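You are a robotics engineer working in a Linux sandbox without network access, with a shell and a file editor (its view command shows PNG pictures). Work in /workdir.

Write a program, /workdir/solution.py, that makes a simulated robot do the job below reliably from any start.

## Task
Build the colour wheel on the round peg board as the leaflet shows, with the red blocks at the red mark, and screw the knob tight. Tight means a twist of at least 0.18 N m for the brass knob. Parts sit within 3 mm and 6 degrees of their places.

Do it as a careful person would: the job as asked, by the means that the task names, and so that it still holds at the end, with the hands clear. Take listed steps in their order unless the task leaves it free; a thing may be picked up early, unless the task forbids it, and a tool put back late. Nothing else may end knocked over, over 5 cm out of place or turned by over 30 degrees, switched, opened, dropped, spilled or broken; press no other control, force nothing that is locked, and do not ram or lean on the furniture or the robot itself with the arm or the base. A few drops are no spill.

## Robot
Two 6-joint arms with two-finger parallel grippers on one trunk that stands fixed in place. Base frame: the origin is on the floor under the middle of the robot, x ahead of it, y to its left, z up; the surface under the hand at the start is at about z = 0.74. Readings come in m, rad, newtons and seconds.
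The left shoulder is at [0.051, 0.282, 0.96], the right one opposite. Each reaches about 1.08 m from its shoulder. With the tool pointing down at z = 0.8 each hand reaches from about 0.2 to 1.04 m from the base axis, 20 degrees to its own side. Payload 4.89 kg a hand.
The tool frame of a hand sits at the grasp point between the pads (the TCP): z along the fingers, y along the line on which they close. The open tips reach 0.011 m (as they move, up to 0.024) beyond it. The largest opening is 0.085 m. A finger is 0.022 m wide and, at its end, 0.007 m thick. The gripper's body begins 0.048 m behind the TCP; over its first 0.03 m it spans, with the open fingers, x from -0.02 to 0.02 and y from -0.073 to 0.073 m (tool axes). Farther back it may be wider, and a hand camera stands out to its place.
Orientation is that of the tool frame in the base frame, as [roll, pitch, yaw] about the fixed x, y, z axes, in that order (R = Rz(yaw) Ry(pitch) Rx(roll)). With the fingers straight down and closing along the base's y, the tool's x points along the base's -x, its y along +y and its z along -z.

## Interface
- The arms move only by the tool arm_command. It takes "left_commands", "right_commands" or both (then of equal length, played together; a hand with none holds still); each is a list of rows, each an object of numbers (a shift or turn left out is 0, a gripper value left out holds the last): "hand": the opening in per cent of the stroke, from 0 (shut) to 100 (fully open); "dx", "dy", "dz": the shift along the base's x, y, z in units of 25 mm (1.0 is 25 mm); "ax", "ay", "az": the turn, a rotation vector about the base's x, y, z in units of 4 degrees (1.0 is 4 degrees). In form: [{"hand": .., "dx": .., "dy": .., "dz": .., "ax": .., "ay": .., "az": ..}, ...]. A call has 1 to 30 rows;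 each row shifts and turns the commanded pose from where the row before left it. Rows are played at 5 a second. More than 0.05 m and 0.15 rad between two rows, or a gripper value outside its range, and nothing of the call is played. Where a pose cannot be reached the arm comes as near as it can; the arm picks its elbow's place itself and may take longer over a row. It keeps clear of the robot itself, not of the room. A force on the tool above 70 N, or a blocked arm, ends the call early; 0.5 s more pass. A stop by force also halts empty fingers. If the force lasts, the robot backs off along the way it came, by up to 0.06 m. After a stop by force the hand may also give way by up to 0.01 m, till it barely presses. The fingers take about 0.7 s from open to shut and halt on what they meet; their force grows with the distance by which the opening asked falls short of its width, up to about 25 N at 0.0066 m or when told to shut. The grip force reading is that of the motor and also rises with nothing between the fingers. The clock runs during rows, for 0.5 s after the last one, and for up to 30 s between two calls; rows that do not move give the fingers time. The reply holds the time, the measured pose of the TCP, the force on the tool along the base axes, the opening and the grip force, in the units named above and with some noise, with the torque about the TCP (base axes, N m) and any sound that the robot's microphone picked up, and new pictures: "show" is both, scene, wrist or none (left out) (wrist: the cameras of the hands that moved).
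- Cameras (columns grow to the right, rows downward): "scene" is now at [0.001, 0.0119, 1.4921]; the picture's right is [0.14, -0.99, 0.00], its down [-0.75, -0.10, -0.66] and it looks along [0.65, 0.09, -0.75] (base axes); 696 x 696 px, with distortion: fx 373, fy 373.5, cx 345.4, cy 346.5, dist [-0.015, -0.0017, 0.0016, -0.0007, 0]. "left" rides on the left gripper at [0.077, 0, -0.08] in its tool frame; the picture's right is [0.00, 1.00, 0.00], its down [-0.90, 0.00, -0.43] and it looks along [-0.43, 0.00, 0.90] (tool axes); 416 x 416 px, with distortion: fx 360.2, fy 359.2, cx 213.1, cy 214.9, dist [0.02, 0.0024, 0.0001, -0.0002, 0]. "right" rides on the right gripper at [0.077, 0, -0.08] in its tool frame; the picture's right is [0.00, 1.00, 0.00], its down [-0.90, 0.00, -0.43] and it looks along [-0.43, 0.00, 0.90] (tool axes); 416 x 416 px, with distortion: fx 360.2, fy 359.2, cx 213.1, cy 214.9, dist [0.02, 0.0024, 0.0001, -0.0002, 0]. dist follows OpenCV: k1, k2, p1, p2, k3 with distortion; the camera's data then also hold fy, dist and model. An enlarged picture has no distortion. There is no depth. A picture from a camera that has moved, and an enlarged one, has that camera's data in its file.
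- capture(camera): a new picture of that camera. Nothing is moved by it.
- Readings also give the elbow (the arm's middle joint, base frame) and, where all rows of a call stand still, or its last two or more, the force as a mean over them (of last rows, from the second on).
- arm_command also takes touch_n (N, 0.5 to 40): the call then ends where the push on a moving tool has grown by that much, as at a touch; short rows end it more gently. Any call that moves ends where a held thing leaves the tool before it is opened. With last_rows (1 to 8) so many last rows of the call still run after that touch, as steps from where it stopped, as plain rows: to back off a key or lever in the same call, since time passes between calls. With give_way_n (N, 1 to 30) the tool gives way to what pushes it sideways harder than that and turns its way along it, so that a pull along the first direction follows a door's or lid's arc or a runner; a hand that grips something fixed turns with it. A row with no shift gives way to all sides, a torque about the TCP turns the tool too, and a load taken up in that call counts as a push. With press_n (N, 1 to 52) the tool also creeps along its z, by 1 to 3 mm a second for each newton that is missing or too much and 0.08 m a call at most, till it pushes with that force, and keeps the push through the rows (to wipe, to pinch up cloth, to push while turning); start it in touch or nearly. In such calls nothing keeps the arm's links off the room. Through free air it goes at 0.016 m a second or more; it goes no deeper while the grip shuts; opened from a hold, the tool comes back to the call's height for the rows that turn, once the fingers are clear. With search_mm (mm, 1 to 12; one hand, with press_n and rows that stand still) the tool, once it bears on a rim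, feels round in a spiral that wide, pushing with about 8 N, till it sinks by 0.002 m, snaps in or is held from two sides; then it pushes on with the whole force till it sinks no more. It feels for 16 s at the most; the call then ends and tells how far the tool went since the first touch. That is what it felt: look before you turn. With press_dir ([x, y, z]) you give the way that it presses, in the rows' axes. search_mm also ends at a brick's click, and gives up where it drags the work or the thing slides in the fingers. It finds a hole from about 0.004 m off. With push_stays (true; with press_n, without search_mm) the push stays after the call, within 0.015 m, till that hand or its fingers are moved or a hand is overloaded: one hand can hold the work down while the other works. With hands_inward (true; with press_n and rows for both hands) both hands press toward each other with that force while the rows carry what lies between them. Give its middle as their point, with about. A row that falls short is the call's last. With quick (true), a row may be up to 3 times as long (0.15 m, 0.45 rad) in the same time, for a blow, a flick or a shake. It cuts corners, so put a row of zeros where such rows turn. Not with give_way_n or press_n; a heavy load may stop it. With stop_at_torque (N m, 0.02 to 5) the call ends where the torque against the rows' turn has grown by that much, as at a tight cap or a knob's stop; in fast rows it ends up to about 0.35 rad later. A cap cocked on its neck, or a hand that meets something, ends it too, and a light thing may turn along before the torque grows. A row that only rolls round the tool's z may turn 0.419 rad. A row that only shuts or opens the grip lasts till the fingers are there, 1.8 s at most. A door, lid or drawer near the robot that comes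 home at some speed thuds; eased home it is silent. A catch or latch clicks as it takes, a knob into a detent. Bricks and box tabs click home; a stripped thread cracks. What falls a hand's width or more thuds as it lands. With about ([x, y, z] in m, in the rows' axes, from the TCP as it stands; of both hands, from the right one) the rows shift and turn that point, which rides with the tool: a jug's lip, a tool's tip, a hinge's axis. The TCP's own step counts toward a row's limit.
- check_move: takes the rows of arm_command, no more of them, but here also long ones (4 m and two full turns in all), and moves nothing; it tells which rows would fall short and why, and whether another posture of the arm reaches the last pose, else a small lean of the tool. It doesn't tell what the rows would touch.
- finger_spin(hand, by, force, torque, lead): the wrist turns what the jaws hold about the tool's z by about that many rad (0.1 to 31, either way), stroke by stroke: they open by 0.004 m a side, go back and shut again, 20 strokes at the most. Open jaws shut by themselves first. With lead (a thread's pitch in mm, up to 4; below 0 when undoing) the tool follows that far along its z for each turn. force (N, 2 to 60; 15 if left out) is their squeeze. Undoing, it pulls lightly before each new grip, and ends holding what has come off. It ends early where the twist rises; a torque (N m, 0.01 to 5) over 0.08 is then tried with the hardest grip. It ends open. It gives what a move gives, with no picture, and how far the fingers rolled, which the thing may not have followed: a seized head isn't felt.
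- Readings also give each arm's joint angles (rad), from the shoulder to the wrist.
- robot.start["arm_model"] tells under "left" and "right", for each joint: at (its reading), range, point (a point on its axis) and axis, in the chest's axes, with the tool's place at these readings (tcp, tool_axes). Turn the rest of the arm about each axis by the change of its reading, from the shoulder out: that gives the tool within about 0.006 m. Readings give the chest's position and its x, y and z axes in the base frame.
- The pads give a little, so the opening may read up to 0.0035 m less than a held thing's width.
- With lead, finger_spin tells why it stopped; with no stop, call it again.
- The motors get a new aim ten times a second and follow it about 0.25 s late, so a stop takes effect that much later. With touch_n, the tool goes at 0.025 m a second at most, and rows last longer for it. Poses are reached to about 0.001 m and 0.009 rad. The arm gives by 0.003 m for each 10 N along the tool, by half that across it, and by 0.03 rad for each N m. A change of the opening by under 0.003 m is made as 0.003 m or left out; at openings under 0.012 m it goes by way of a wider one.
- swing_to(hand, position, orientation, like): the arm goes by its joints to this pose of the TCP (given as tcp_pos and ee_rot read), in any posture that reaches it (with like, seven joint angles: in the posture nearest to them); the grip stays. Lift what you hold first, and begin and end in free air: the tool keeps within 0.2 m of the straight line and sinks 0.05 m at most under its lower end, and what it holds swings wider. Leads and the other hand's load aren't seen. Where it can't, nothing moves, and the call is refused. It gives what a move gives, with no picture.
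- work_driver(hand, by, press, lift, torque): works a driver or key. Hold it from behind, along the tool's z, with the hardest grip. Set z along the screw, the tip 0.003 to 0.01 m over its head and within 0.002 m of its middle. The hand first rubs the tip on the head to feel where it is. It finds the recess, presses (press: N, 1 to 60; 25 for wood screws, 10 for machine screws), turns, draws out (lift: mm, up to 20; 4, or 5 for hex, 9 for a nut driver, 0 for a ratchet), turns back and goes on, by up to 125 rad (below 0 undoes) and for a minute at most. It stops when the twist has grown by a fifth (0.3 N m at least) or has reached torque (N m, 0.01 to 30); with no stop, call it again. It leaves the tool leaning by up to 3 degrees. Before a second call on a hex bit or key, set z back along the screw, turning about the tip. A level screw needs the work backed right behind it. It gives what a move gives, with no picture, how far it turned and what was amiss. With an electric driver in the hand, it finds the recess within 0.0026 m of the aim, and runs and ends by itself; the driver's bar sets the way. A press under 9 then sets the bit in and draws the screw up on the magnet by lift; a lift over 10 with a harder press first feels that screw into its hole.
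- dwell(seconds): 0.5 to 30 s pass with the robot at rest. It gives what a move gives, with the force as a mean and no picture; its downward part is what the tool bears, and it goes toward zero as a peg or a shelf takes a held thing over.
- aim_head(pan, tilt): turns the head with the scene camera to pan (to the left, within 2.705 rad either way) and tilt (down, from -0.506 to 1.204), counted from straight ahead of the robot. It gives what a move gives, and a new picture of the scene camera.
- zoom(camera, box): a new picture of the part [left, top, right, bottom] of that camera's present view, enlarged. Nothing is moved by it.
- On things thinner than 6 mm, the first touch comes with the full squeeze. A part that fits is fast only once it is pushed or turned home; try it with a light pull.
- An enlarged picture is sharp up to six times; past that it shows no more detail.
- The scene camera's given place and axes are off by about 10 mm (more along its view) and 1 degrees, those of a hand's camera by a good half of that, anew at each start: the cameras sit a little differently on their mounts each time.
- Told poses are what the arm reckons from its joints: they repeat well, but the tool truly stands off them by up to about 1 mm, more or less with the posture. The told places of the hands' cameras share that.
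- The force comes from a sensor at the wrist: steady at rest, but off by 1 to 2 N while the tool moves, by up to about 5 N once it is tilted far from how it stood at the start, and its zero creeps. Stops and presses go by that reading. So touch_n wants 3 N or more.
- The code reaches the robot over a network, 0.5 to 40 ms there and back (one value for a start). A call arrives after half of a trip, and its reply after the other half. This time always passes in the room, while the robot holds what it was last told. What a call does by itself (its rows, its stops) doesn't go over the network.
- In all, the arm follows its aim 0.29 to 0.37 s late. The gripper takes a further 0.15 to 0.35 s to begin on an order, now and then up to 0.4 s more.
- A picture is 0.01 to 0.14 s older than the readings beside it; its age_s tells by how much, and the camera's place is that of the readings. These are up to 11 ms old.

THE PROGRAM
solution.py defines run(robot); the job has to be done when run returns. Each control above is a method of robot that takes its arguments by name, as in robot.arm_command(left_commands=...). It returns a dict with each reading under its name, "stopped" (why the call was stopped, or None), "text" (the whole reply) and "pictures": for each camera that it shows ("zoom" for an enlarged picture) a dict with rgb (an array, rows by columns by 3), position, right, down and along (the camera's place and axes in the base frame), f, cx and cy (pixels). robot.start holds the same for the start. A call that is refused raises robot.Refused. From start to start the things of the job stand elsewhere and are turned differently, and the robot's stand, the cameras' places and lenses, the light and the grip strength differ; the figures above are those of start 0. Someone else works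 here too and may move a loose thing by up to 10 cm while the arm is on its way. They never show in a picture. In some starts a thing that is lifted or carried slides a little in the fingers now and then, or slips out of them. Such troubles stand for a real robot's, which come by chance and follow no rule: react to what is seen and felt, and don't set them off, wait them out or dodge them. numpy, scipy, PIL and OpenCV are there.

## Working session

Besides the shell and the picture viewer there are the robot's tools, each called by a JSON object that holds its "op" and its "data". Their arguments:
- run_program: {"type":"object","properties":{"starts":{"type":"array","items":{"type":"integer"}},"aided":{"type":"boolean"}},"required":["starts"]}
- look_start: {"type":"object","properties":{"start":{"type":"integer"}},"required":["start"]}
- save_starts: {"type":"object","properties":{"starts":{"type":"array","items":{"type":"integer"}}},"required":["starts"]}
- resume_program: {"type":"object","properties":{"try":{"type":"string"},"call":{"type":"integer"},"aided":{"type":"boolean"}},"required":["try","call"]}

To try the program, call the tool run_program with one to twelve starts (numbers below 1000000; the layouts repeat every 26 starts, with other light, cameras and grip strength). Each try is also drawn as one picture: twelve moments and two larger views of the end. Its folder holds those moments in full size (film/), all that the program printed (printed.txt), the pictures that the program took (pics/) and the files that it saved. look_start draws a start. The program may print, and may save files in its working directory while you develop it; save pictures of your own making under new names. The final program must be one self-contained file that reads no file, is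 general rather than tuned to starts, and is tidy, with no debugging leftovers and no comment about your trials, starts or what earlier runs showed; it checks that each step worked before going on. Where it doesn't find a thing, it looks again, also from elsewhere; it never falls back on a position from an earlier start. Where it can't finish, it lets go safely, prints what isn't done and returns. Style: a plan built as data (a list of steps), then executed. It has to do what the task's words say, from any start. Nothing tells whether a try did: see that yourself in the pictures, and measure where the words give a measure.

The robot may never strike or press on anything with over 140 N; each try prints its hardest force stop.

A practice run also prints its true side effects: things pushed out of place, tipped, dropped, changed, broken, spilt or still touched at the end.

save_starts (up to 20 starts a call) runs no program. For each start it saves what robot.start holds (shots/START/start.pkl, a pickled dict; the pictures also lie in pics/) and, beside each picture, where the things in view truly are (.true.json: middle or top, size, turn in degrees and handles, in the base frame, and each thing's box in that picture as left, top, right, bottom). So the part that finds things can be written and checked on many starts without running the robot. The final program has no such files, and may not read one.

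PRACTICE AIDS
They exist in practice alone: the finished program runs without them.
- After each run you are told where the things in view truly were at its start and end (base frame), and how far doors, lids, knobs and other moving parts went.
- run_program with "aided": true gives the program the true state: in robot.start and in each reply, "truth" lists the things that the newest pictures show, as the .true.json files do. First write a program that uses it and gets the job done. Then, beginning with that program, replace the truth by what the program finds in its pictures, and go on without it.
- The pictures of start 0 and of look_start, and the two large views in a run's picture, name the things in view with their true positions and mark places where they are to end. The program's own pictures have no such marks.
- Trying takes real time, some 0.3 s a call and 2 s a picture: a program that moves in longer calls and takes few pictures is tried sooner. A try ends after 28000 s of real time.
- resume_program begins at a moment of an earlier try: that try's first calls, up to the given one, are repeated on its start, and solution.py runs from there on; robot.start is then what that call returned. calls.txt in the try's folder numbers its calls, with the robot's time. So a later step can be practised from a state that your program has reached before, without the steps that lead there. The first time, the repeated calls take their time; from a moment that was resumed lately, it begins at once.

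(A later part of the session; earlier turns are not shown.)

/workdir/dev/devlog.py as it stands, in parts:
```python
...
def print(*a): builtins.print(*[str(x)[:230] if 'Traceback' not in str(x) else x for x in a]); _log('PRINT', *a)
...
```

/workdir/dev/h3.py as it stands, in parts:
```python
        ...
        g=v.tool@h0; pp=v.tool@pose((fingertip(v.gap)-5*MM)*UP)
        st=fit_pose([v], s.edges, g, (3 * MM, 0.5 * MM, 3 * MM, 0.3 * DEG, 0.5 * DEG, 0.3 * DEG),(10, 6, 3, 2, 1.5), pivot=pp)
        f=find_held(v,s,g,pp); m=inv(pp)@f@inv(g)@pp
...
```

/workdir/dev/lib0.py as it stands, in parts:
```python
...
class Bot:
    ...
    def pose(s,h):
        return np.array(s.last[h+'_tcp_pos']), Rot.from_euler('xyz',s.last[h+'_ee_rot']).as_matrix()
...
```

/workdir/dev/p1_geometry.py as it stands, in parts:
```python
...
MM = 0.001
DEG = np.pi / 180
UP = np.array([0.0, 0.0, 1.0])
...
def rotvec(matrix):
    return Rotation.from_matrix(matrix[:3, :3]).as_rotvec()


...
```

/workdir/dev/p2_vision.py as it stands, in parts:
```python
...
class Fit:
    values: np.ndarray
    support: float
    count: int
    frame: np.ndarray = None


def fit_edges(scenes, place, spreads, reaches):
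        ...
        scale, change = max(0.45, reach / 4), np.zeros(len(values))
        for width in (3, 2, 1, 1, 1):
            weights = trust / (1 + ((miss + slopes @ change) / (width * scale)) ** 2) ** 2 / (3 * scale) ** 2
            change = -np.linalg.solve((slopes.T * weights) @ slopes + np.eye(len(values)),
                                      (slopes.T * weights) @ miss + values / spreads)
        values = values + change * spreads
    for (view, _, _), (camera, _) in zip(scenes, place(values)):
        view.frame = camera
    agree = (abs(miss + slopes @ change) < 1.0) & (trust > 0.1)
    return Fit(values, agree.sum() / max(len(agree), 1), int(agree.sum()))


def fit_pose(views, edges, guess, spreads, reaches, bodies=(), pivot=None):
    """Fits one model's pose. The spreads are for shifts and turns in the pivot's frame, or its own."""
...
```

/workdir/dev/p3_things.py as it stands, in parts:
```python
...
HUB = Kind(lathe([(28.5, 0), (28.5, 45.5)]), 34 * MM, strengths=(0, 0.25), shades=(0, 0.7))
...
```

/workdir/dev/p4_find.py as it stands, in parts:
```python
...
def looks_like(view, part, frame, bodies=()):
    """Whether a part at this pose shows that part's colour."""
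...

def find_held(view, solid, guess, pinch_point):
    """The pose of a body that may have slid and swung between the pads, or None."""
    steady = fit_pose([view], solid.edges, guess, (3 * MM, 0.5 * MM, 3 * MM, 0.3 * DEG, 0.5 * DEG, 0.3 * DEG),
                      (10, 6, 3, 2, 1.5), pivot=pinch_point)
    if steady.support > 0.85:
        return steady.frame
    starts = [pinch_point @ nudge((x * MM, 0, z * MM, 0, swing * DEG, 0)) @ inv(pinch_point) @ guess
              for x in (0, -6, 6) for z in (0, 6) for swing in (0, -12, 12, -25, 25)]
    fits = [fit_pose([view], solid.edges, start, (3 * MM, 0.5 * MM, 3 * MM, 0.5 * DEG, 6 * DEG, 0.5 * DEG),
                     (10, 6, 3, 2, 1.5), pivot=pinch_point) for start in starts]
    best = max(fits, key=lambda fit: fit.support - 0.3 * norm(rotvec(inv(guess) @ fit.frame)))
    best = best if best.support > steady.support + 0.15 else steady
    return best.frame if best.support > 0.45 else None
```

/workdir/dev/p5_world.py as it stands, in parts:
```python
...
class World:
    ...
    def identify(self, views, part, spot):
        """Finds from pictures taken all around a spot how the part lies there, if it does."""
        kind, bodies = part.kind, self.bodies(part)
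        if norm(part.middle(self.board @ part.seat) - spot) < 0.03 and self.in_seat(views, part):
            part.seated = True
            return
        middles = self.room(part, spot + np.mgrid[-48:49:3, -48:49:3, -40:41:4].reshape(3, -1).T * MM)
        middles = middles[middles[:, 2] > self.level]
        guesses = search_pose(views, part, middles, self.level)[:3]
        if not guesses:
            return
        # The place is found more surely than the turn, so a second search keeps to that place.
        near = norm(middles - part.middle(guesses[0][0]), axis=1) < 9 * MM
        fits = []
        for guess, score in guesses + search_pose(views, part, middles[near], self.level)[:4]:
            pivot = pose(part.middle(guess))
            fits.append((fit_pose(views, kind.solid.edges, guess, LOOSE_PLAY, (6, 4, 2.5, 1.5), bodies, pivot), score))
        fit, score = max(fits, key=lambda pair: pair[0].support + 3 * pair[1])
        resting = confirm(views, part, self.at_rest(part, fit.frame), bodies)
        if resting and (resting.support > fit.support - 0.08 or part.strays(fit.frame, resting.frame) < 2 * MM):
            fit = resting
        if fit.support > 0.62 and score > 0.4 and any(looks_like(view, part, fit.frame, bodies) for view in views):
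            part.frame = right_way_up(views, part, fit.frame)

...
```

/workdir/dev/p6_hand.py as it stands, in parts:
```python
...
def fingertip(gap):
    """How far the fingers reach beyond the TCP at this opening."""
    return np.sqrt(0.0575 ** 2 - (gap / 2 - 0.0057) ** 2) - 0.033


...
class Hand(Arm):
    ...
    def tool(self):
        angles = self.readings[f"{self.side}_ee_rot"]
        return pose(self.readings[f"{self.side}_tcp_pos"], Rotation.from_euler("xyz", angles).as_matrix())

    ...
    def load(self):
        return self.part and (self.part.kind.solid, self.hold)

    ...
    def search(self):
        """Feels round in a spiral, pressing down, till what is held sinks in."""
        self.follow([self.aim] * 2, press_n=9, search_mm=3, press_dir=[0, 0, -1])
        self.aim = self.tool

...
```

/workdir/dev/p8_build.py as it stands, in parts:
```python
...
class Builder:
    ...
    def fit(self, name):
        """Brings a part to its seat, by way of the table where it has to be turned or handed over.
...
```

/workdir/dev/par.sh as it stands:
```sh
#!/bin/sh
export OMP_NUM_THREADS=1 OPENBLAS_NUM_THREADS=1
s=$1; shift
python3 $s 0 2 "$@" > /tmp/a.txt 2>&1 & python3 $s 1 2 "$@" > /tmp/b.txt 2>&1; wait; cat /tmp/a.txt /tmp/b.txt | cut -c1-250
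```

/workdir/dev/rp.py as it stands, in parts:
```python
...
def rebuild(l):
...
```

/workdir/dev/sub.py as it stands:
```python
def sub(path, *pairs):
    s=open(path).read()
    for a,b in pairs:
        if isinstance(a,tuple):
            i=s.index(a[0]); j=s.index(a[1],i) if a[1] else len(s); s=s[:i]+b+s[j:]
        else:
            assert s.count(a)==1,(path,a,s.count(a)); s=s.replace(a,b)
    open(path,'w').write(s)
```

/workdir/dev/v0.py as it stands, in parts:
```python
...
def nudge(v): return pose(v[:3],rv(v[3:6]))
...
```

View /workdir/pics/m.png

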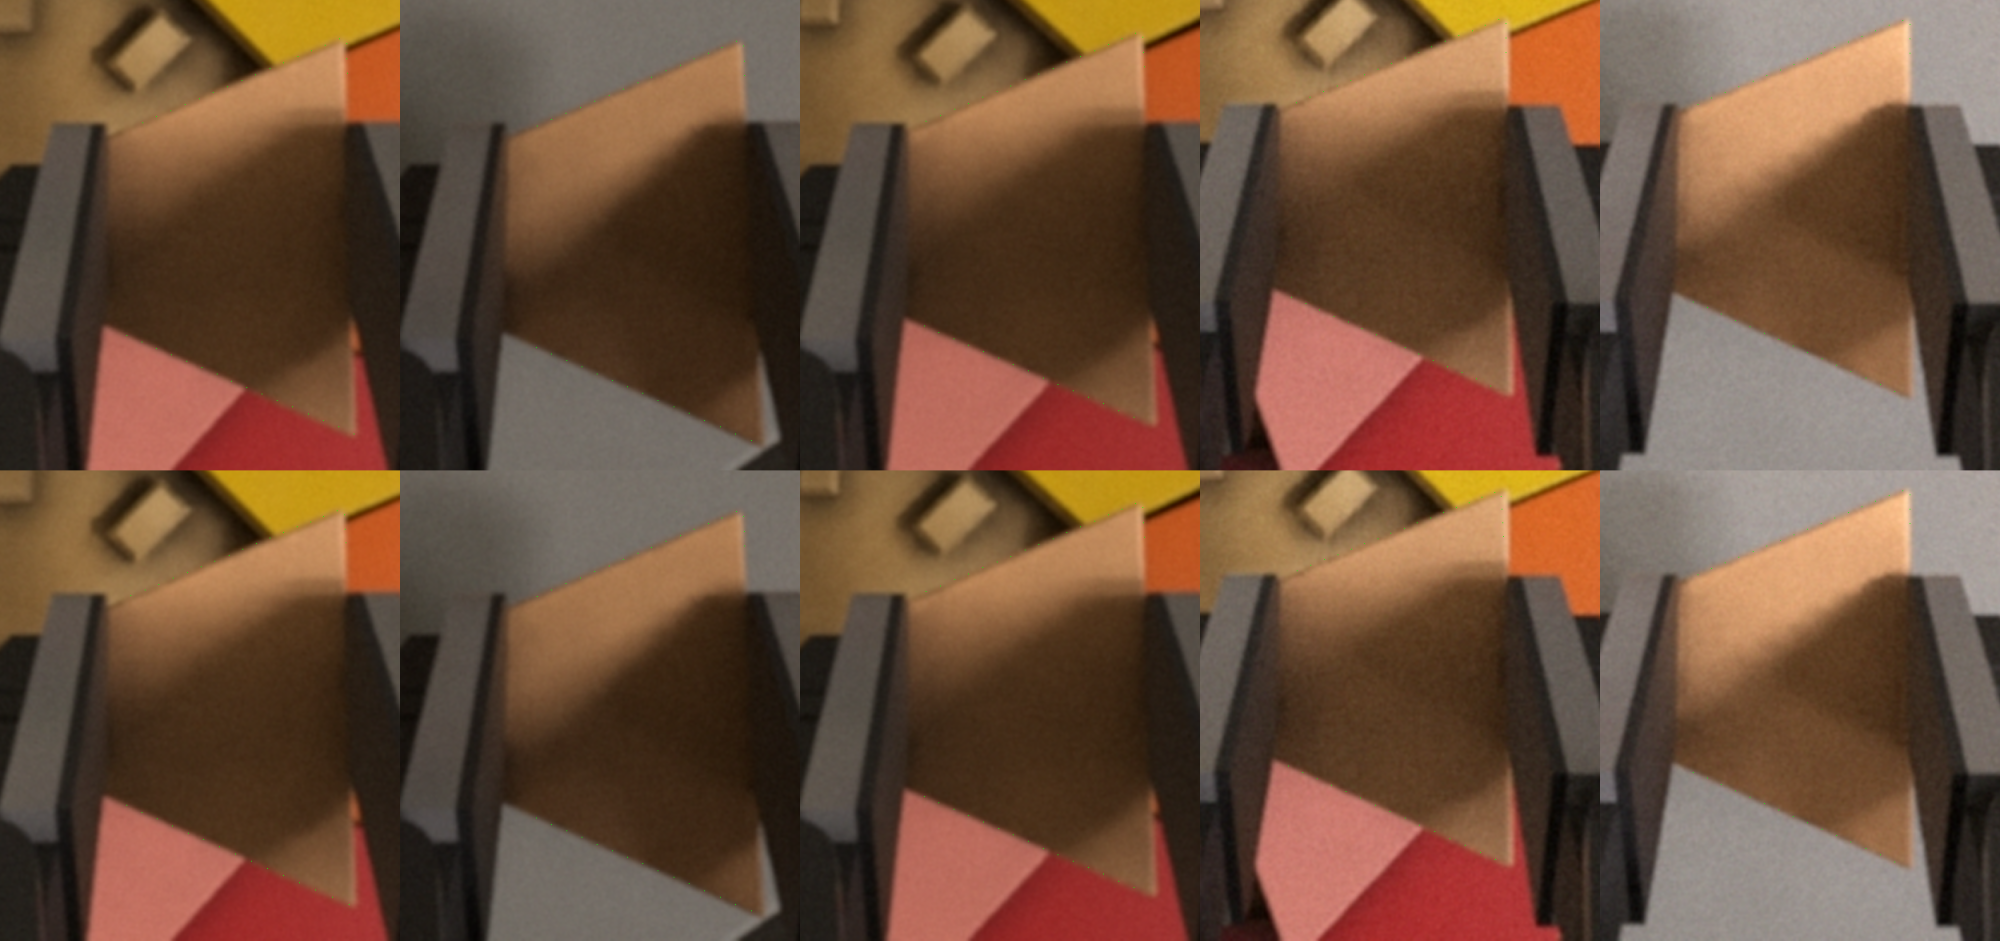

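```bash
cd /workdir/dev; cat > h4.py <<'E'
import glob,re,numpy as np
for d in sorted(glob.glob('/workdir/runs/*/log.txt')):
    T=open(d).read().split('\n')
    for i,l in enumerate(T):
        if 'TAKE' in l: t=l
        m=re.search(r'\[(\d+) .* hold (\w+) \[(.*?)\] mm \[(.*?)\] deg(.*)',l)
        if m:
            a,b=np.array(m[3].split(),float),np.array(m[4].split(),float)
            if np.linalg.norm(a)>2.5 or np.linalg.norm(b)>2:
                nx=next((x for x in T[i+1:i+9] if 'insert' in x or 'PRINT' in x or 'TAKE' in x),'')
                g=re.search(r'TAKE (.*?) \[.*?\] (\S+ )?(left|right) (\S+) w (\d+)',t)
                print(d.split('/')[-2][:11],m[1],g and g.group(1,2,4,5),a,b,m[5][-9:],'|',nx.split('] ',1)[-1][:26])
E
python3 h4.py | cut -c1-190
```

```text
015_start3 516 ('pale yellow block', 'up+0 ', '-35/+0>-35/+0', '32') [-0.01  2.2  -2.85] [-0.77  0.08  0.01]  sup 0.95 |   insert True 0.7 mm F [4.
015_start8 231 ('deep purple block', 'up+0 ', '+15/+0>+15/+0', '36') [ 0.24 -0.11 -2.9 ] [ 1.89 -0.09 -0.11]  sup 1.00 |   insert True 1.2 mm F [-0
016_start9 291 ('pale purple block', 'up+0 ', '-35/+0>-35/+0', '32') [-0.1   8.29  2.29] [15.96  0.02  0.07]  sup 0.80 |   insert True 0.9 mm F [-0
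021_start10 185 ('pale red block', 'up+0 ', '-35/+0>-35/+0', '46') [ 2.47  1.05 -1.52] [-0.11  0.26  0.06]  sup 0.87 | PRINT fit the pale red blo
021_start10 257 ('pale teal block', 'up+0 ', '-45/+0>-45/+0', '32') [-0.13  2.81 -0.64] [ 0.18 -0.04 -0.01]  sup 0.90 |   insert True 0.5 mm F [0.
021_start30 220 ('pale red block', 'up+0 ', '+35/+0>+35/+0', '32') [ 0.02 -0.33 -3.44] [0.02 0.01 0.07]  sup 1.00 | PRINT fit the pale red blo
021_start30 307 ('pale green block', 'up+0 ', '+35/+0>+35/+0', '32') [ 0.35  0.32 -3.37] [ 0.03 -0.    0.01]  sup 0.88 |   insert True 0.8 mm F [1.
021_start30 351 ('pale blue block', 'short+0 ', '-45/-0>+23/-0', '31') [-0.42 -3.66  0.1 ] [ 0.01  0.03 -0.32]  sup 1.00 | PRINT fit the pale blue bl
021_start30 375 ('pale blue block', 'end+0 ', '-41/-22>+45/-0', '32') [ 0.74 -1.15 -2.37] [-0.17  0.    0.08]  sup 0.91 | TAKE pale blue block [ 672
022_start28 456 ('pale yellow block', 'up+11 ', '-2/+11>+0/+0', '46') [-1.47 -0.62 -3.66] [-0.16  0.21 -0.05]  sup 0.94 | PRINT fit the pale yellow 
022_start31 429 ('pale yellow block', 'up+0 ', '-35/+0>-35/+0', '32') [-0.12 -2.34 -2.19] [-2.28  0.04 -0.03]  sup 0.99 |   insert True 0.9 mm F [-2
022_start31 482 ('pale green block', 'end+0 ', '-41/-22>+45/-0', '32') [-0.21 -0.7  -2.7 ] [-0.05 -0.02 -0.09]  sup 0.98 | TAKE pale green block [ 63
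022_start31 640 ('pale purple block', 'end+0 ', '-41/+22>+45/-0', '32') [ 0.16  1.01 -2.65] [ 0.12 -0.01 -0.  ]  sup 1.00 | TAKE pale purple block [ 6
022_start32 580 ('pale teal block', 'end+0 ', '+28/+22>-45/-0', '32') [-0.34 -4.47 -3.96] [3.59 0.54 0.04]  sup 0.90 | PRINT fit the pale teal bl
022_start32 605 ('pale teal block', 'up+0 ', '+45/+0>+45/+0', '32') [ 0.22 -0.32 -3.87] [ 0.02 -0.   -0.01]  sup 0.94 |   insert True 0.7 mm F [1.
022_start32 683 ('pale blue block', 'end+0 ', '-28/-22>+60/-0', '32') [ 0.17 -1.69 -2.84] [ 1.62  0.   -0.02]  sup 1.00 | PRINT fit the pale blue bl
025_start28 29 ('brass knob', 'up+0 ', '+0/+0>+0/+0', '26') [ 0.24 -1.87  1.73] [-0.01  0.   -0.  ]  sup 1.00 |   insert True 0.2 mm F [-1
026_start34 224 ('deep blue block', 'up+2 ', '+15/-2>+15/+0', '36') [-0.62 -0.21  0.37] [-2.06  0.07 -0.27]  sup 1.00 |   insert True 1.4 mm F [0.
026_start34 593 ('pale orange block', 'up+0 ', '+35/+0>+35/+0', '32') [0.01 0.1  2.9 ] [ 0.01 -0.01  0.  ]  sup 1.00 | TAKE pale orange block [63
026_start34 717 ('pale orange block', 'up+0 ', '-35/+0>-35/+0', '32') [ 0.01  2.93 -0.54] [ 2.52  0.01 -0.06]  sup 0.86 | PRINT fit the pale orange 
026_start34 792 ('pale orange block', 'up+0 ', '+45/+0>+45/+0', '32') [-0.29 -5.35 -3.75] [-10.3    0.06  -0.02]  sup 0.88 |   insert False 33.0 mm F [
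026_start34 932 ('pale yellow block', 'up+0 ', '+35/-0>+35/+0', '32') [0.24 2.6  0.52] [ 6.26 -0.07 -0.09]  sup 0.88 | PRINT fit the pale yellow 
026_start34 1390 ('black hub', 'side+0 ', '+45/+0>-45/-0', '57') [ 3.45 -5.57 -2.98] [0.07 0.   0.  ]  sup 0.80 | PRINT fit the black hub: t
026_start34 1510 ('black hub', 'up+0 ', '+0/+0>+0/+0', '57') [-0.27  1.04 -2.29] [ 0.18 -0.    0.  ]  sup 0.78 |   insert False 85.8 mm F [
026_start34 1572 ('black hub', 'up+0 ', '+0/+0>+0/+0', '57') [-0.    0.9  -2.56] [ 0.21 -0.01  0.  ]  sup 0.81 |   insert False 82.4 mm F [
026_start34 1603 ('black hub', 'up+0 ', '+0/+0>+0/+0', '57') [-1.89 -0.01 -3.88] [-0.03 -0.19 -0.  ]  sup 0.72 |   insert False 85.1 mm F [
026_start34 1665 ('black hub', 'up+0 ', '+15/+0>+15/+0', '57') [-0.69 -0.08 -2.57] [0.16 0.08 0.01]  sup 0.96 |   insert False 85.6 mm F [
026_start36 454 ('pale yellow block', 'up+0 ', '+0/+0>+0/+0', '32') [-0.23  0.89 -5.56] [-0.2   0.04 -0.06]  sup 0.96 | PRINT fit the pale yellow 
026_start36 495 ('pale yellow block', 'up+0 ', '+0/+0>+0/+0', '32') [-0.81  1.3  -4.99] [-0.2   0.27 -0.29]  sup 0.94 | PRINT fit the pale yellow 
026_start36 806 ('pale teal block', 'up+0 ', '+35/+0>+35/+0', '32') [ 0.04 -0.57 -6.25] [ 0.31 -0.01  0.01]  sup 0.89 | PRINT fit the pale teal bl
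026_start36 1234 ('pale pink block', 'up+0 ', '+35/+0>+35/+0', '32') [ 0.11  0.63 -2.98] [-0.01 -0.    0.01]  sup 0.97 | PRINT fit the pale pink bl
026_start36 1267 ('pale pink block', 'up+0 ', '+35/+0>+35/+0', '32') [-0.12 -4.89  1.72] [-10.1   -0.02   0.12]  sup 1.00 | PRINT fit the pale pink bl
026_start36 1290 ('pale pink block', 'over+0 ', '+45/+0>-41/+22', '32') [ 0.19 -1.5   3.96] [ 0.14  0.02 -0.05]  sup 0.93 | PRINT fit the pale pink bl
026_start36 1334 ('pale pink block', 'up+0 ', '+35/+0>+35/+0', '32') [ 0.07  0.37 -3.62] [ 0.01 -0.01  0.01]  sup 1.00 |   insert True 1.6 mm F [1.
026_start36 1398 ('black hub', 'up+0 ', '+0/+0>+0/+0', '57') [ 0.42 -1.12 -2.38] [-0.01  0.    0.  ]  sup 0.76 |   insert False 86.6 mm F [
026_start36 1429 ('black hub', 'up+0 ', '+0/+0>+0/+0', '57') [-0.45  2.46 -3.93] [-0.09 -0.01  0.  ]  sup 0.70 |   insert False 86.4 mm F [
026_start36 1506 ('black hub', 'up+0 ', '+0/+0>+0/+0', '57') [ 0.52  1.21 -3.82] [-0.02  0.03 -0.  ]  sup 0.68 |   insert False 85.6 mm F [
026_start36 1518 ('black hub', 'up+0 ', '+0/+0>+0/+0', '57') [-1.24 -2.01  1.71] [-1.8   1.    0.01]  sup 0.81 |   insert False 85.7 mm F [
026_start36 1524 ('black hub', 'up+0 ', '+0/+0>+0/+0', '57') [-0.25 -0.98 -0.24] [-2.95  1.27  0.02]  sup 0.74 | TAKE black hub [660.99 329
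026_start36 1537 ('black hub', 'up+0 ', '+0/+0>+0/+0', '57') [ 0.39  2.15 -3.54] [-0.15  0.07 -0.  ]  sup 0.69 |   insert False 85.3 mm F [
026_start36 1599 ('black hub', 'up+0 ', '+15/+0>+15/+0', '57') [ 0.45  0.22 -2.72] [ 0.08 -0.03 -0.  ]  sup 0.79 |   insert False 82.2 mm F [
026_start36 1661 ('black hub', 'up+0 ', '+0/+0>+0/+0', '57') [-1.04 -1.59 -3.31] [0.11 0.02 0.  ]  sup 0.74 |   insert False 86.3 mm F [
026_start37 398 ('pale orange block', 'up+0 ', '-35/+0>-35/+0', '32') [-0.36 -4.22  1.13] [-8.03  0.21 -0.17]  sup 0.95 |   insert True 0.3 mm F [-0
026_start37 527 ('pale green block', 'end+0 ', '-41/+22>+45/-0', '32') [ 0.38  1.37 -3.48] [ 0.14 -0.01 -0.02]  sup 0.94 | PRINT fit the pale green b
026_start37 709 ('pale purple block', 'end+0 ', '-41/+22>+45/-0', '32') [ 0.45  1.32 -2.35] [ 0.14 -0.01 -0.  ]  sup 0.94 | TAKE pale purple block [65
027_start36 31 ('pale orange block', 'short+34 ', '-45/-11>+45/+0', '46') [ 1.27 -0.19 -2.74] [ 0.01 -0.02 -0.08]  sup 1.00 | PRINT fit the pale orange 
028_start52 78 ('deep red block', 'up+0 ', '+15/+0>+15/+0', '36') [-0.12 -0.04 -4.09] [ 0.01 -0.02 -0.11]  sup 0.91 |   insert True -0.5 mm F [-
028_start52 170 ('deep green block', 'up+0 ', '+15/+0>+15/+0', '36') [ 0.56 -0.52 -5.4 ] [-3.12 -0.04 -0.1 ]  sup 0.70 |   insert True 0.1 mm F [-1
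028_start52 276 ('pale red block', 'up+0 ', '+25/+0>+25/+0', '46') [ 2.33 -0.91 -1.69] [-1.16 -3.28 -0.04]  sup 1.00 | PRINT fit the pale red blo
028_start52 353 ('pale orange block', 'up+25 ', '+2/-9>+25/+0', '32') [ 0.07 -1.85 -4.62] [-1.81  0.02 -0.06]  sup 1.00 | PRINT fit the pale orange 
028_start52 376 ('pale orange block', 'up+0 ', '+35/+0>+35/+0', '32') [-0.03 -5.51  0.93] [-1.171e+01  3.000e-02  1.000e-02]  sup 0.91 |   insert False 32.9 mm F [
028_start52 527 ('pale teal block', 'over+0 ', '+45/+0>-41/-22', '32') [0.29 1.14 2.89] [-0.12  0.01 -0.01]  sup 0.93 | PRINT fit the pale teal bl
028_start52 642 ('pale orange block', 'up+0 ', '+25/+0>+25/+0', '32') [-0.22 -1.96 -2.16] [ 0.09  0.03 -0.02]  sup 0.93 | TAKE pale green block [887
028_start52 702 ('pale purple block', 'short+21 ', '+51/-0>-38/+0', '31') [-6.64  3.11 -0.04] [ 0.12 -0.02 -0.44]  sup 0.90 | PRINT fit the pale purple 
028_start53 289 ('deep yellow block', 'up+0 ', '+0/+0>+0/+0', '36') [-0.33  0.65 -5.28] [-1.02 -0.15 -0.24]  sup 1.00 |   insert True 0.0 mm F [1.
028_start53 302 ('deep green block', 'up+0 ', '-15/+0>-15/+0', '36') [-0.07  1.29 -3.29] [-0.16  0.06 -0.22]  sup 0.86 |   insert True 0.1 mm F [0.
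028_start53 373 ('deep pink block', 'up+0 ', '-15/+0>-15/+0', '36') [-0.16  0.66 -4.62] [-1.84 -0.01 -0.45]  sup 0.93 |   insert True -0.3 mm F [0
028_start53 638 ('pale green block', 'end+27 ', '-41/+20>+45/-0', '32') [ 0.53  1.79 -4.12] [-2.47  0.04 -0.24]  sup 0.98 | PRINT fit the pale green b
028_start55 350 ('pale orange block', 'up+0 ', '+35/+0>+35/+0', '32') [ 0.06 -5.79  2.07] [-1.111e+01 -1.000e-02 -1.000e-01]  sup 0.91 |   insert False 33.2 mm F [
```

```bash
cd /workdir/dev; cp p4_find.py /tmp/p4_old.py; python3 - <<'E'
from sub import sub
sub('p2_vision.py',("agree = (abs(miss + slopes @ change) < 1.0) & (trust > 0.1)","agree = (abs(miss + slopes @ change) < reaches[-1] / 1.5) & (trust > 0.1)"))
sub('p4_find.py',(('def find_held',None),'''def find_held(view, solid, guess, pinch_point):
    """The pose of a body that may have slid and swung between the pads, or None.

    A swing hardly shows from the hand's camera, so it is believed only where it fits much better.
    """
    def fit_from(start, swing):
        spreads = (3 * MM, 0.5 * MM, 3 * MM, 0.3 * DEG, swing, 0.3 * DEG)
        return fit_pose([view], solid.edges, start, spreads, (10, 6, 3, 2, 3), pivot=pinch_point)

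    steady = fit_from(guess, 0.7 * DEG)
    if steady.support > 0.75:
        return steady.frame
    fits = [fit_from(pinch_point @ nudge((x * MM, 0, z * MM, 0, swing * DEG, 0)) @ inv(pinch_point) @ guess, 6 * DEG)
            for x in (0, -6, 6) for z in (0, 6) for swing in (0, -12, 12, -25, 25)]
    best = max(fits, key=lambda fit: fit.support - 0.5 * norm(rotvec(inv(guess) @ fit.frame)))
    best = best if best.support > steady.support + 0.2 else steady
    return best.frame if best.support > 0.5 else None
'''))
sub('p5_world.py',("""        if fit.support > 0.62 and score > 0.4 and any(looks_like(view, part, fit.frame, bodies) for view in views):
""","""        is_clear = fit.support > (0.46 if kind is HUB else 0.62) and score > 0.4
        if is_clear and any(looks_like(view, part, fit.frame, bodies) for view in views):
"""))
E
cat > h5.py <<'E'
"""find_held replay"""
from b12 import *
R=[d.split('/')[-1] for d in sorted(glob.glob('/workdir/runs/'+(sys.argv[3] if len(sys.argv)>3 else '')+'*')) if glob.glob(d+'/views0.pkl')]
D=[];S=[]
for run in R[int(sys.argv[1])::int(sys.argv[2])]:
    L=load(run); T=open('/workdir/runs/%s/log.txt'%run).read()
    import re
    H={int(m[0]):(np.array(m[1].split(),float),np.array(m[2].split(),float)) for m in re.findall(r'\[(\d+) \d+s\] +hold \w+ \[(.*?)\] mm \[(.*?)\] deg',T)}
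    for l in L:
        if l['n'] not in H: continue
        w,v,held=rebuild(l); s=held.kind.solid; g=v.tool@v.hold; pp=v.tool@pose((fingertip(v.gap)-5*MM)*UP)
        st=fit_pose([v], s.edges, g, (3 * MM, 0.5 * MM, 3 * MM, 0.3 * DEG, 0.7 * DEG, 0.3 * DEG),(10, 6, 3, 2, 3), pivot=pp)
        f=find_held(v,s,g,pp); a,b=H[l['n']]
        if f is None: print(run,l['n'],held.name,'NONE %.2f'%st.support,a,b); continue
        m=inv(g)@f; d=norm(m[:3,3]*1e3-a); D.append(d); S.append((held.kind is HUB,st.support))
        if d>1.2 or st.support<(.62 if held.kind is HUB else .75): print(run,l['n'],held.name,'steady %.2f'%st.support,m[:3,3]*1e3,rotvec(m)/DEG,'was',a,b,flush=True)
S=np.array(S);print(len(D),np.percentile(D,(50,90,99)),np.percentile(S[S[:,0]==0,1],(0,1,5,50)),np.percentile(S[S[:,0]==1,1],(0,10,50)))
E
./par.sh h5.py
```

```text
022_start28 315 pale red block steady 0.87 [-0.09 -1.57 -0.3 ] [-0.09 -0.01  0.01] was [-0.24 -0.37 -0.58] [-1.9  -0.26  0.07]
022_start32 220 deep blue block NONE 0.12 [0. 0. 0.] [-0. -0. -0.]
022_start32 580 pale teal block steady 0.84 [-0.03 -2.52 -2.65] [ 0. -0.  0.] was [-0.34 -4.47 -3.96] [3.59 0.54 0.04]
023_start28 8 deep yellow block steady 1.00 [-0.61 -0.65  0.13] [ 0.02 -0.01 -0.  ] was [-0.58 -2.22  0.27] [ 0.13 -0.05 -1.14]
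026_start35 464 pale blue block steady 1.00 [ 0.31 -1.63 -0.65] [ 0.31 -0.   -0.02] was [0.09 0.24 0.18] [-0.03  0.08 -0.01]
026_start35 623 grey disc steady 0.71 [ 1.05 -0.33  0.89] [-0.77 -2.89  0.  ] was [ 0.12 -0.12 -0.23] [-0.    0.01 -0.  ]
026_start35 654 white disc steady 0.65 [-0.23  0.35  0.93] [2.03 2.03 0.  ] was [ 0.42 -0.24 -0.22] [ 0.   -0.01  0.  ]
026_start37 398 pale orange block steady 0.48 [-0.27 -4.26  1.14] [-7.96  0.08 -0.03] was [-0.36 -4.22  1.13] [-8.03  0.21 -0.17]
028_start52 276 pale red block steady 0.99 [ 1.67 -1.13 -3.61] [-0.19 -0.39 -0.03] was [ 2.33 -0.91 -1.69] [-1.16 -3.28 -0.04]
028_start52 353 pale orange block steady 0.93 [-0.04 -1.77 -3.01] [-0.04  0.01 -0.03] was [ 0.07 -1.85 -4.62] [-1.81  0.02 -0.06]
028_start52 376 pale orange block steady 1.00 [ 0.08  0.09 -0.52] [ 0.   -0.   -0.02] was [-0.03 -5.51  0.93] [-11.71   0.03   0.01]
028_start52 482 pale green block steady 0.80 [-1.74 -0.3  -2.73] [0.02 0.11 0.09] was [ 0.88 -0.32  1.41] [0.05 0.98 0.15]
028_start52 702 pale purple block steady 0.29 [-7.11  3.44  0.03] [ 0.02  0.   -2.06] was [-6.64  3.11 -0.04] [ 0.12 -0.02 -0.44]
028_start55 350 pale orange block steady 1.00 [-0.14 -0.53  0.07] [-0.03 -0.    0.01] was [ 0.06 -5.79  2.07] [-11.11  -0.01  -0.1 ]
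214 [0.08 0.44 4.57] [0.29 0.66 0.84 1.  ] [0.99 0.99 1.  ]
022_start31 429 pale yellow block steady 0.80 [-0.09 -0.63 -1.47] [-0.16  0.02  0.03] was [-0.12 -2.34 -2.19] [-2.28  0.04 -0.03]
026_start34 717 pale orange block steady 0.84 [-0.12  1.06  0.26] [ 0.19  0.02 -0.04] was [ 0.01  2.93 -0.54] [ 2.52  0.01 -0.06]
026_start34 792 pale orange block steady 1.00 [ 0.01  0.19 -0.65] [-0.   -0.   -0.01] was [-0.29 -5.35 -3.75] [-10.3    0.06  -0.02]
026_start34 932 pale yellow block steady 0.88 [ 0.08 -0.47 -0.71] [ 0. -0. -0.] was [0.24 2.6  0.52] [ 6.26 -0.07 -0.09]
026_start36 495 pale yellow block steady 0.99 [-0.46  0.57 -3.97] [-0.    0.03 -0.07] was [-0.81  1.3  -4.99] [-0.2   0.27 -0.29]
026_start36 806 pale teal block steady 1.00 [ 0.15 -0.46 -2.83] [ 0.02 -0.    0.01] was [ 0.04 -0.57 -6.25] [ 0.31 -0.01  0.01]
026_start36 1267 pale pink block steady 1.00 [-0.14  0.11  0.63] [-0.02  0.    0.01] was [-0.12 -4.89  1.72] [-10.1   -0.02   0.12]
026_start36 1518 black hub steady 0.77 [0.07 0.12 0.05] [-0.33  0.18 -0.  ] was [-1.24 -2.01  1.71] [-1.8   1.    0.01]
026_start36 1524 black hub steady 0.93 [ 0.51  0.44 -1.05] [-0.41  0.17  0.  ] was [-0.25 -0.98 -0.24] [-2.95  1.27  0.02]
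028_start53 262 deep orange block steady 0.87 [-0.14  0.92 -1.36] [ 0.56  0.01 -0.08] was [-0.49 -0.37 -0.46] [ 0.02  0.04 -0.26]
028_start53 373 deep pink block steady 0.83 [-0.48  0.49 -3.25] [-0.38  0.03 -0.03] was [-0.16  0.66 -4.62] [-1.84 -0.01 -0.45]
028_start53 638 pale green block steady 0.64 [ 0.52  1.63 -3.92] [-2.48  0.   -0.07] was [ 0.53  1.79 -4.12] [-2.47  0.04 -0.24]
028_start53 772 pale purple block steady 0.78 [ 0.28  1.08 -3.9 ] [ 0.3  -0.02 -0.01] was [ 0.53 -0.87  0.26] [-0.6   0.06 -0.21]
340 [0.1  0.4  3.38] [0.64 0.79 0.9  1.  ] [0.64 0.76 0.87]
```

```bash
cd /workdir/dev; python3 - <<'E'
from sub import sub
sub('p2_vision.py',("""    agree = (abs(miss + slopes @ change) < reaches[-1] / 1.5) & (trust > 0.1)
    return Fit(values, agree.sum() / max(len(agree), 1), int(agree.sum()))
""","""    close, near = (np.count_nonzero((abs(miss + slopes @ change) < limit) & (trust > 0.1)) for limit in (1, 2))
    return Fit(values, close, close / max(len(trust), 1), near / max(len(trust), 1))
"""),("""    values: np.ndarray
    support: float
    count: int
    frame""","""    values: np.ndarray
    count: int              # the edge points that lie within a pixel of a step in colour
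    support: float          # their share of all that should show
    rough_support: float    # the share within two pixels
    frame"""))
sub('p4_find.py',(('def find_held',None),'''def find_held(view, solid, guess, pinch_point):
    """The pose of a body that may have slid and swung between the pads, or None.

    A swing hardly shows from the hand's camera, so it is believed only where it fits much better.
    """
    def fit_from(start, swing):
        spreads = (3 * MM, 0.5 * MM, 3 * MM, 0.3 * DEG, swing, 0.3 * DEG)
        return fit_pose([view], solid.edges, start, spreads, (10, 6, 3, 2, 1.5), pivot=pinch_point)

    def merit(fit):
        return fit.rough_support + 0.3 * fit.support - 0.8 * norm(rotvec(inv(guess) @ fit.frame))

    steady = fit_from(guess, 0.5 * DEG)
    if steady.rough_support > 0.9:
        return steady.frame
    fits = [fit_from(pinch_point @ nudge((x * MM, 0, z * MM, 0, swing * DEG, 0)) @ inv(pinch_point) @ guess, 6 * DEG)
            for x in (0, -6, 6) for z in (0, 6) for swing in (0, -12, 12, -25, 25)]
    best = max(fits, key=merit)
    best = best if merit(best) > merit(steady) + 0.15 else steady
    return best.frame if best.rough_support > 0.55 else None
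'''))
sub('h5.py',("0.7 * DEG, 0.3 * DEG),(10, 6, 3, 2, 3)","0.5 * DEG, 0.3 * DEG),(10, 6, 3, 2, 1.5)"))
E
sed -i 's/st.support/st.rough_support/g' h5.py; ./par.sh h5.py
```

```text
022_start28 315 pale red block steady 0.87 [-0.1  -1.8  -0.23] [-0.06 -0.01  0.01] was [-0.24 -0.37 -0.58] [-1.9  -0.26  0.07]
022_start28 336 pale red block steady 1.00 [-0.46  0.43  1.  ] [ 0.02 -0.02 -0.09] was [-0.65  0.32 -0.61] [ 1.07 -0.08 -0.3 ]
022_start32 220 deep blue block NONE 0.13 [0. 0. 0.] [-0. -0. -0.]
022_start32 580 pale teal block steady 0.88 [-0.04 -2.7  -2.65] [ 0.01 -0.   -0.01] was [-0.34 -4.47 -3.96] [3.59 0.54 0.04]
023_start28 8 deep yellow block steady 1.00 [-0.61 -0.62  0.11] [ 0.02 -0.02  0.01] was [-0.58 -2.22  0.27] [ 0.13 -0.05 -1.14]
026_start35 464 pale blue block steady 0.91 [ 0.39 -1.93 -0.68] [ 0.14  0.   -0.02] was [0.09 0.24 0.18] [-0.03  0.08 -0.01]
026_start37 398 pale orange block steady 0.47 [-0.32 -4.18  1.1 ] [-7.94  0.11 -0.05] was [-0.36 -4.22  1.13] [-8.03  0.21 -0.17]
028_start52 276 pale red block steady 0.95 [ 1.77 -1.19 -4.24] [-0.11 -0.19 -0.05] was [ 2.33 -0.91 -1.69] [-1.16 -3.28 -0.04]
028_start52 353 pale orange block steady 0.93 [-0.07 -1.8  -2.95] [-0.01  0.02 -0.04] was [ 0.07 -1.85 -4.62] [-1.81  0.02 -0.06]
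028_start52 376 pale orange block steady 1.00 [ 0.06  0.12 -0.56] [-0.   -0.   -0.04] was [-0.03 -5.51  0.93] [-11.71   0.03   0.01]
028_start52 702 pale purple block steady 0.29 [-6.67  3.12 -0.04] [ 0.05 -0.01 -0.56] was [-6.64  3.11 -0.04] [ 0.12 -0.02 -0.44]
028_start55 350 pale orange block steady 1.00 [-0.18 -0.51  0.04] [-0.02 -0.   -0.  ] was [ 0.06 -5.79  2.07] [-11.11  -0.01  -0.1 ]
214 [0.01 0.01 2.59] [0.29 0.8  0.87 1.  ] [0.95 0.97 1.  ]
022_start31 459 pale green block steady 1.00 [ 0.32 -1.51  0.07] [ 0.01 -0.01  0.16] was [ 0.17 -0.26  0.21] [ 0.07 -0.05  0.93]
026_start34 717 pale orange block steady 0.84 [-0.16  1.06  0.27] [ 0.09  0.03 -0.04] was [ 0.01  2.93 -0.54] [ 2.52  0.01 -0.06]
026_start34 792 pale orange block steady 1.00 [-0.02  0.15 -0.54] [ 0.   -0.   -0.01] was [-0.29 -5.35 -3.75] [-10.3    0.06  -0.02]
026_start34 932 pale yellow block steady 0.91 [ 0.07 -0.47 -0.74] [ 0. -0. -0.] was [0.24 2.6  0.52] [ 6.26 -0.07 -0.09]
026_start34 1590 black hub steady 0.69 [ 0.26  0.88 -1.38] [-1.95  0.54  0.  ] was [-0.1  -0.37  0.28] [-0.07  0.02  0.  ]
026_start36 806 pale teal block steady 1.00 [ 0.05 -0.52 -3.38] [0.01 0.   0.02] was [ 0.04 -0.57 -6.25] [ 0.31 -0.01  0.01]
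026_start36 1267 pale pink block steady 1.00 [-0.19  0.11  0.49] [-0.01  0.    0.02] was [-0.12 -4.89  1.72] [-10.1   -0.02   0.12]
026_start36 1518 black hub steady 0.80 [ 0.27  0.3  -0.17] [-0.18  0.09  0.  ] was [-1.24 -2.01  1.71] [-1.8   1.    0.01]
026_start36 1524 black hub steady 0.96 [ 0.74  0.68 -1.28] [-0.28  0.08  0.  ] was [-0.25 -0.98 -0.24] [-2.95  1.27  0.02]
028_start53 638 pale green block steady 0.64 [ 0.56  1.71 -4.06] [-2.51  0.02 -0.11] was [ 0.53  1.79 -4.12] [-2.47  0.04 -0.24]
340 [0.01 0.01 3.15] [0.64 0.81 0.92 1.  ] [0.64 0.77 0.88]
```

```bash
cd /workdir/dev; python3 - <<'E'
from sub import sub
sub('p4_find.py',("""    def fit_from(start, swing):
""","""    def fit_from(start, swing, reach=10):
"""),("spreads, (10, 6, 3, 2, 1.5), pivot=pinch_point)","spreads, (reach, 0.6 * reach, 3, 2, 1.5), pivot=pinch_point)"),
("""    steady = fit_from(guess, 0.5 * DEG)
    if steady.rough_support > 0.9:""","""    steady = max((fit_from(guess, 0.5 * DEG, reach) for reach in (4, 10)), key=merit)
    if steady.support > 0.85:"""))
E
./par.sh h5.py
```

```text
022_start28 315 pale red block steady 0.87 [-0.09 -1.89 -0.19] [-0.06 -0.01  0.01] was [-0.24 -0.37 -0.58] [-1.9  -0.26  0.07]
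022_start32 220 deep blue block NONE 0.13 [0. 0. 0.] [-0. -0. -0.]
022_start32 580 pale teal block steady 0.88 [-0.04 -2.7  -2.65] [ 0.01 -0.   -0.01] was [-0.34 -4.47 -3.96] [3.59 0.54 0.04]
023_start28 8 deep yellow block steady 1.00 [-0.61 -0.62  0.12] [ 0.02 -0.02  0.01] was [-0.58 -2.22  0.27] [ 0.13 -0.05 -1.14]
026_start37 398 pale orange block steady 0.47 [-0.32 -4.18  1.1 ] [-7.94  0.11 -0.05] was [-0.36 -4.22  1.13] [-8.03  0.21 -0.17]
026_start37 527 pale green block steady 0.94 [-0.3  -0.36  0.13] [-0.15  0.03  0.02] was [ 0.38  1.37 -3.48] [ 0.14 -0.01 -0.02]
028_start52 276 pale red block steady 0.95 [ 0.45 -0.02 -0.74] [ 0.06  0.09 -0.05] was [ 2.33 -0.91 -1.69] [-1.16 -3.28 -0.04]
028_start52 353 pale orange block steady 0.93 [-0.07 -1.8  -2.95] [-0.01  0.02 -0.04] was [ 0.07 -1.85 -4.62] [-1.81  0.02 -0.06]
028_start52 376 pale orange block steady 1.00 [ 0.06  0.12 -0.56] [-0.   -0.   -0.04] was [-0.03 -5.51  0.93] [-11.71   0.03   0.01]
028_start52 702 pale purple block steady 0.29 [-6.67  3.12 -0.04] [ 0.05 -0.01 -0.56] was [-6.64  3.11 -0.04] [ 0.12 -0.02 -0.44]
028_start55 350 pale orange block steady 1.00 [-0.18 -0.5   0.05] [-0.02 -0.   -0.  ] was [ 0.06 -5.79  2.07] [-11.11  -0.01  -0.1 ]
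028_start55 660 pale purple block steady 1.00 [ 0.06 -0.27 -0.22] [0.01 0.   0.04] was [-0.06  0.28  1.09] [-0.01  0.   -0.  ]
214 [0.01 0.06 3.83] [0.29 0.8  0.87 1.  ] [0.95 0.97 1.  ]
022_start31 459 pale green block steady 1.00 [ 0.32 -1.5   0.07] [ 0.01 -0.01  0.16] was [ 0.17 -0.26  0.21] [ 0.07 -0.05  0.93]
022_start33 699 pale blue block steady 0.97 [0.1  0.61 0.34] [ 0.01 -0.01  0.  ] was [ 0.24  1.   -2.17] [ 0.01 -0.    0.01]
026_start34 717 pale orange block steady 0.84 [-0.16  1.06  0.27] [ 0.09  0.03 -0.04] was [ 0.01  2.93 -0.54] [ 2.52  0.01 -0.06]
026_start34 761 pale orange block steady 0.98 [ 0.38 -1.92 -0.95] [0.07 0.   0.01] was [ 0.61 -0.78 -0.47] [ 0.22 -0.05 -0.07]
026_start34 792 pale orange block steady 1.00 [-0.02  0.15 -0.54] [ 0.   -0.   -0.01] was [-0.29 -5.35 -3.75] [-10.3    0.06  -0.02]
026_start34 932 pale yellow block steady 0.91 [ 0.07 -0.47 -0.74] [ 0. -0. -0.] was [0.24 2.6  0.52] [ 6.26 -0.07 -0.09]
026_start34 1590 black hub steady 0.69 [ 0.26  0.88 -1.38] [-1.95  0.54  0.  ] was [-0.1  -0.37  0.28] [-0.07  0.02  0.  ]
026_start36 806 pale teal block steady 1.00 [ 0.05 -0.52 -3.38] [0.01 0.   0.02] was [ 0.04 -0.57 -6.25] [ 0.31 -0.01  0.01]
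026_start36 1267 pale pink block steady 1.00 [-0.19  0.11  0.49] [-0.01  0.    0.02] was [-0.12 -4.89  1.72] [-10.1   -0.02   0.12]
026_start36 1518 black hub steady 0.80 [ 0.27  0.3  -0.17] [-0.18  0.09  0.  ] was [-1.24 -2.01  1.71] [-1.8   1.    0.01]
026_start36 1524 black hub steady 0.96 [ 0.74  0.68 -1.28] [-0.28  0.08  0.  ] was [-0.25 -0.98 -0.24] [-2.95  1.27  0.02]
028_start53 638 pale green block steady 0.64 [ 0.56  1.71 -4.06] [-2.51  0.02 -0.11] was [ 0.53  1.79 -4.12] [-2.47  0.04 -0.24]
340 [0.01 0.06 3.15] [0.64 0.81 0.92 1.  ] [0.64 0.77 0.88]
```

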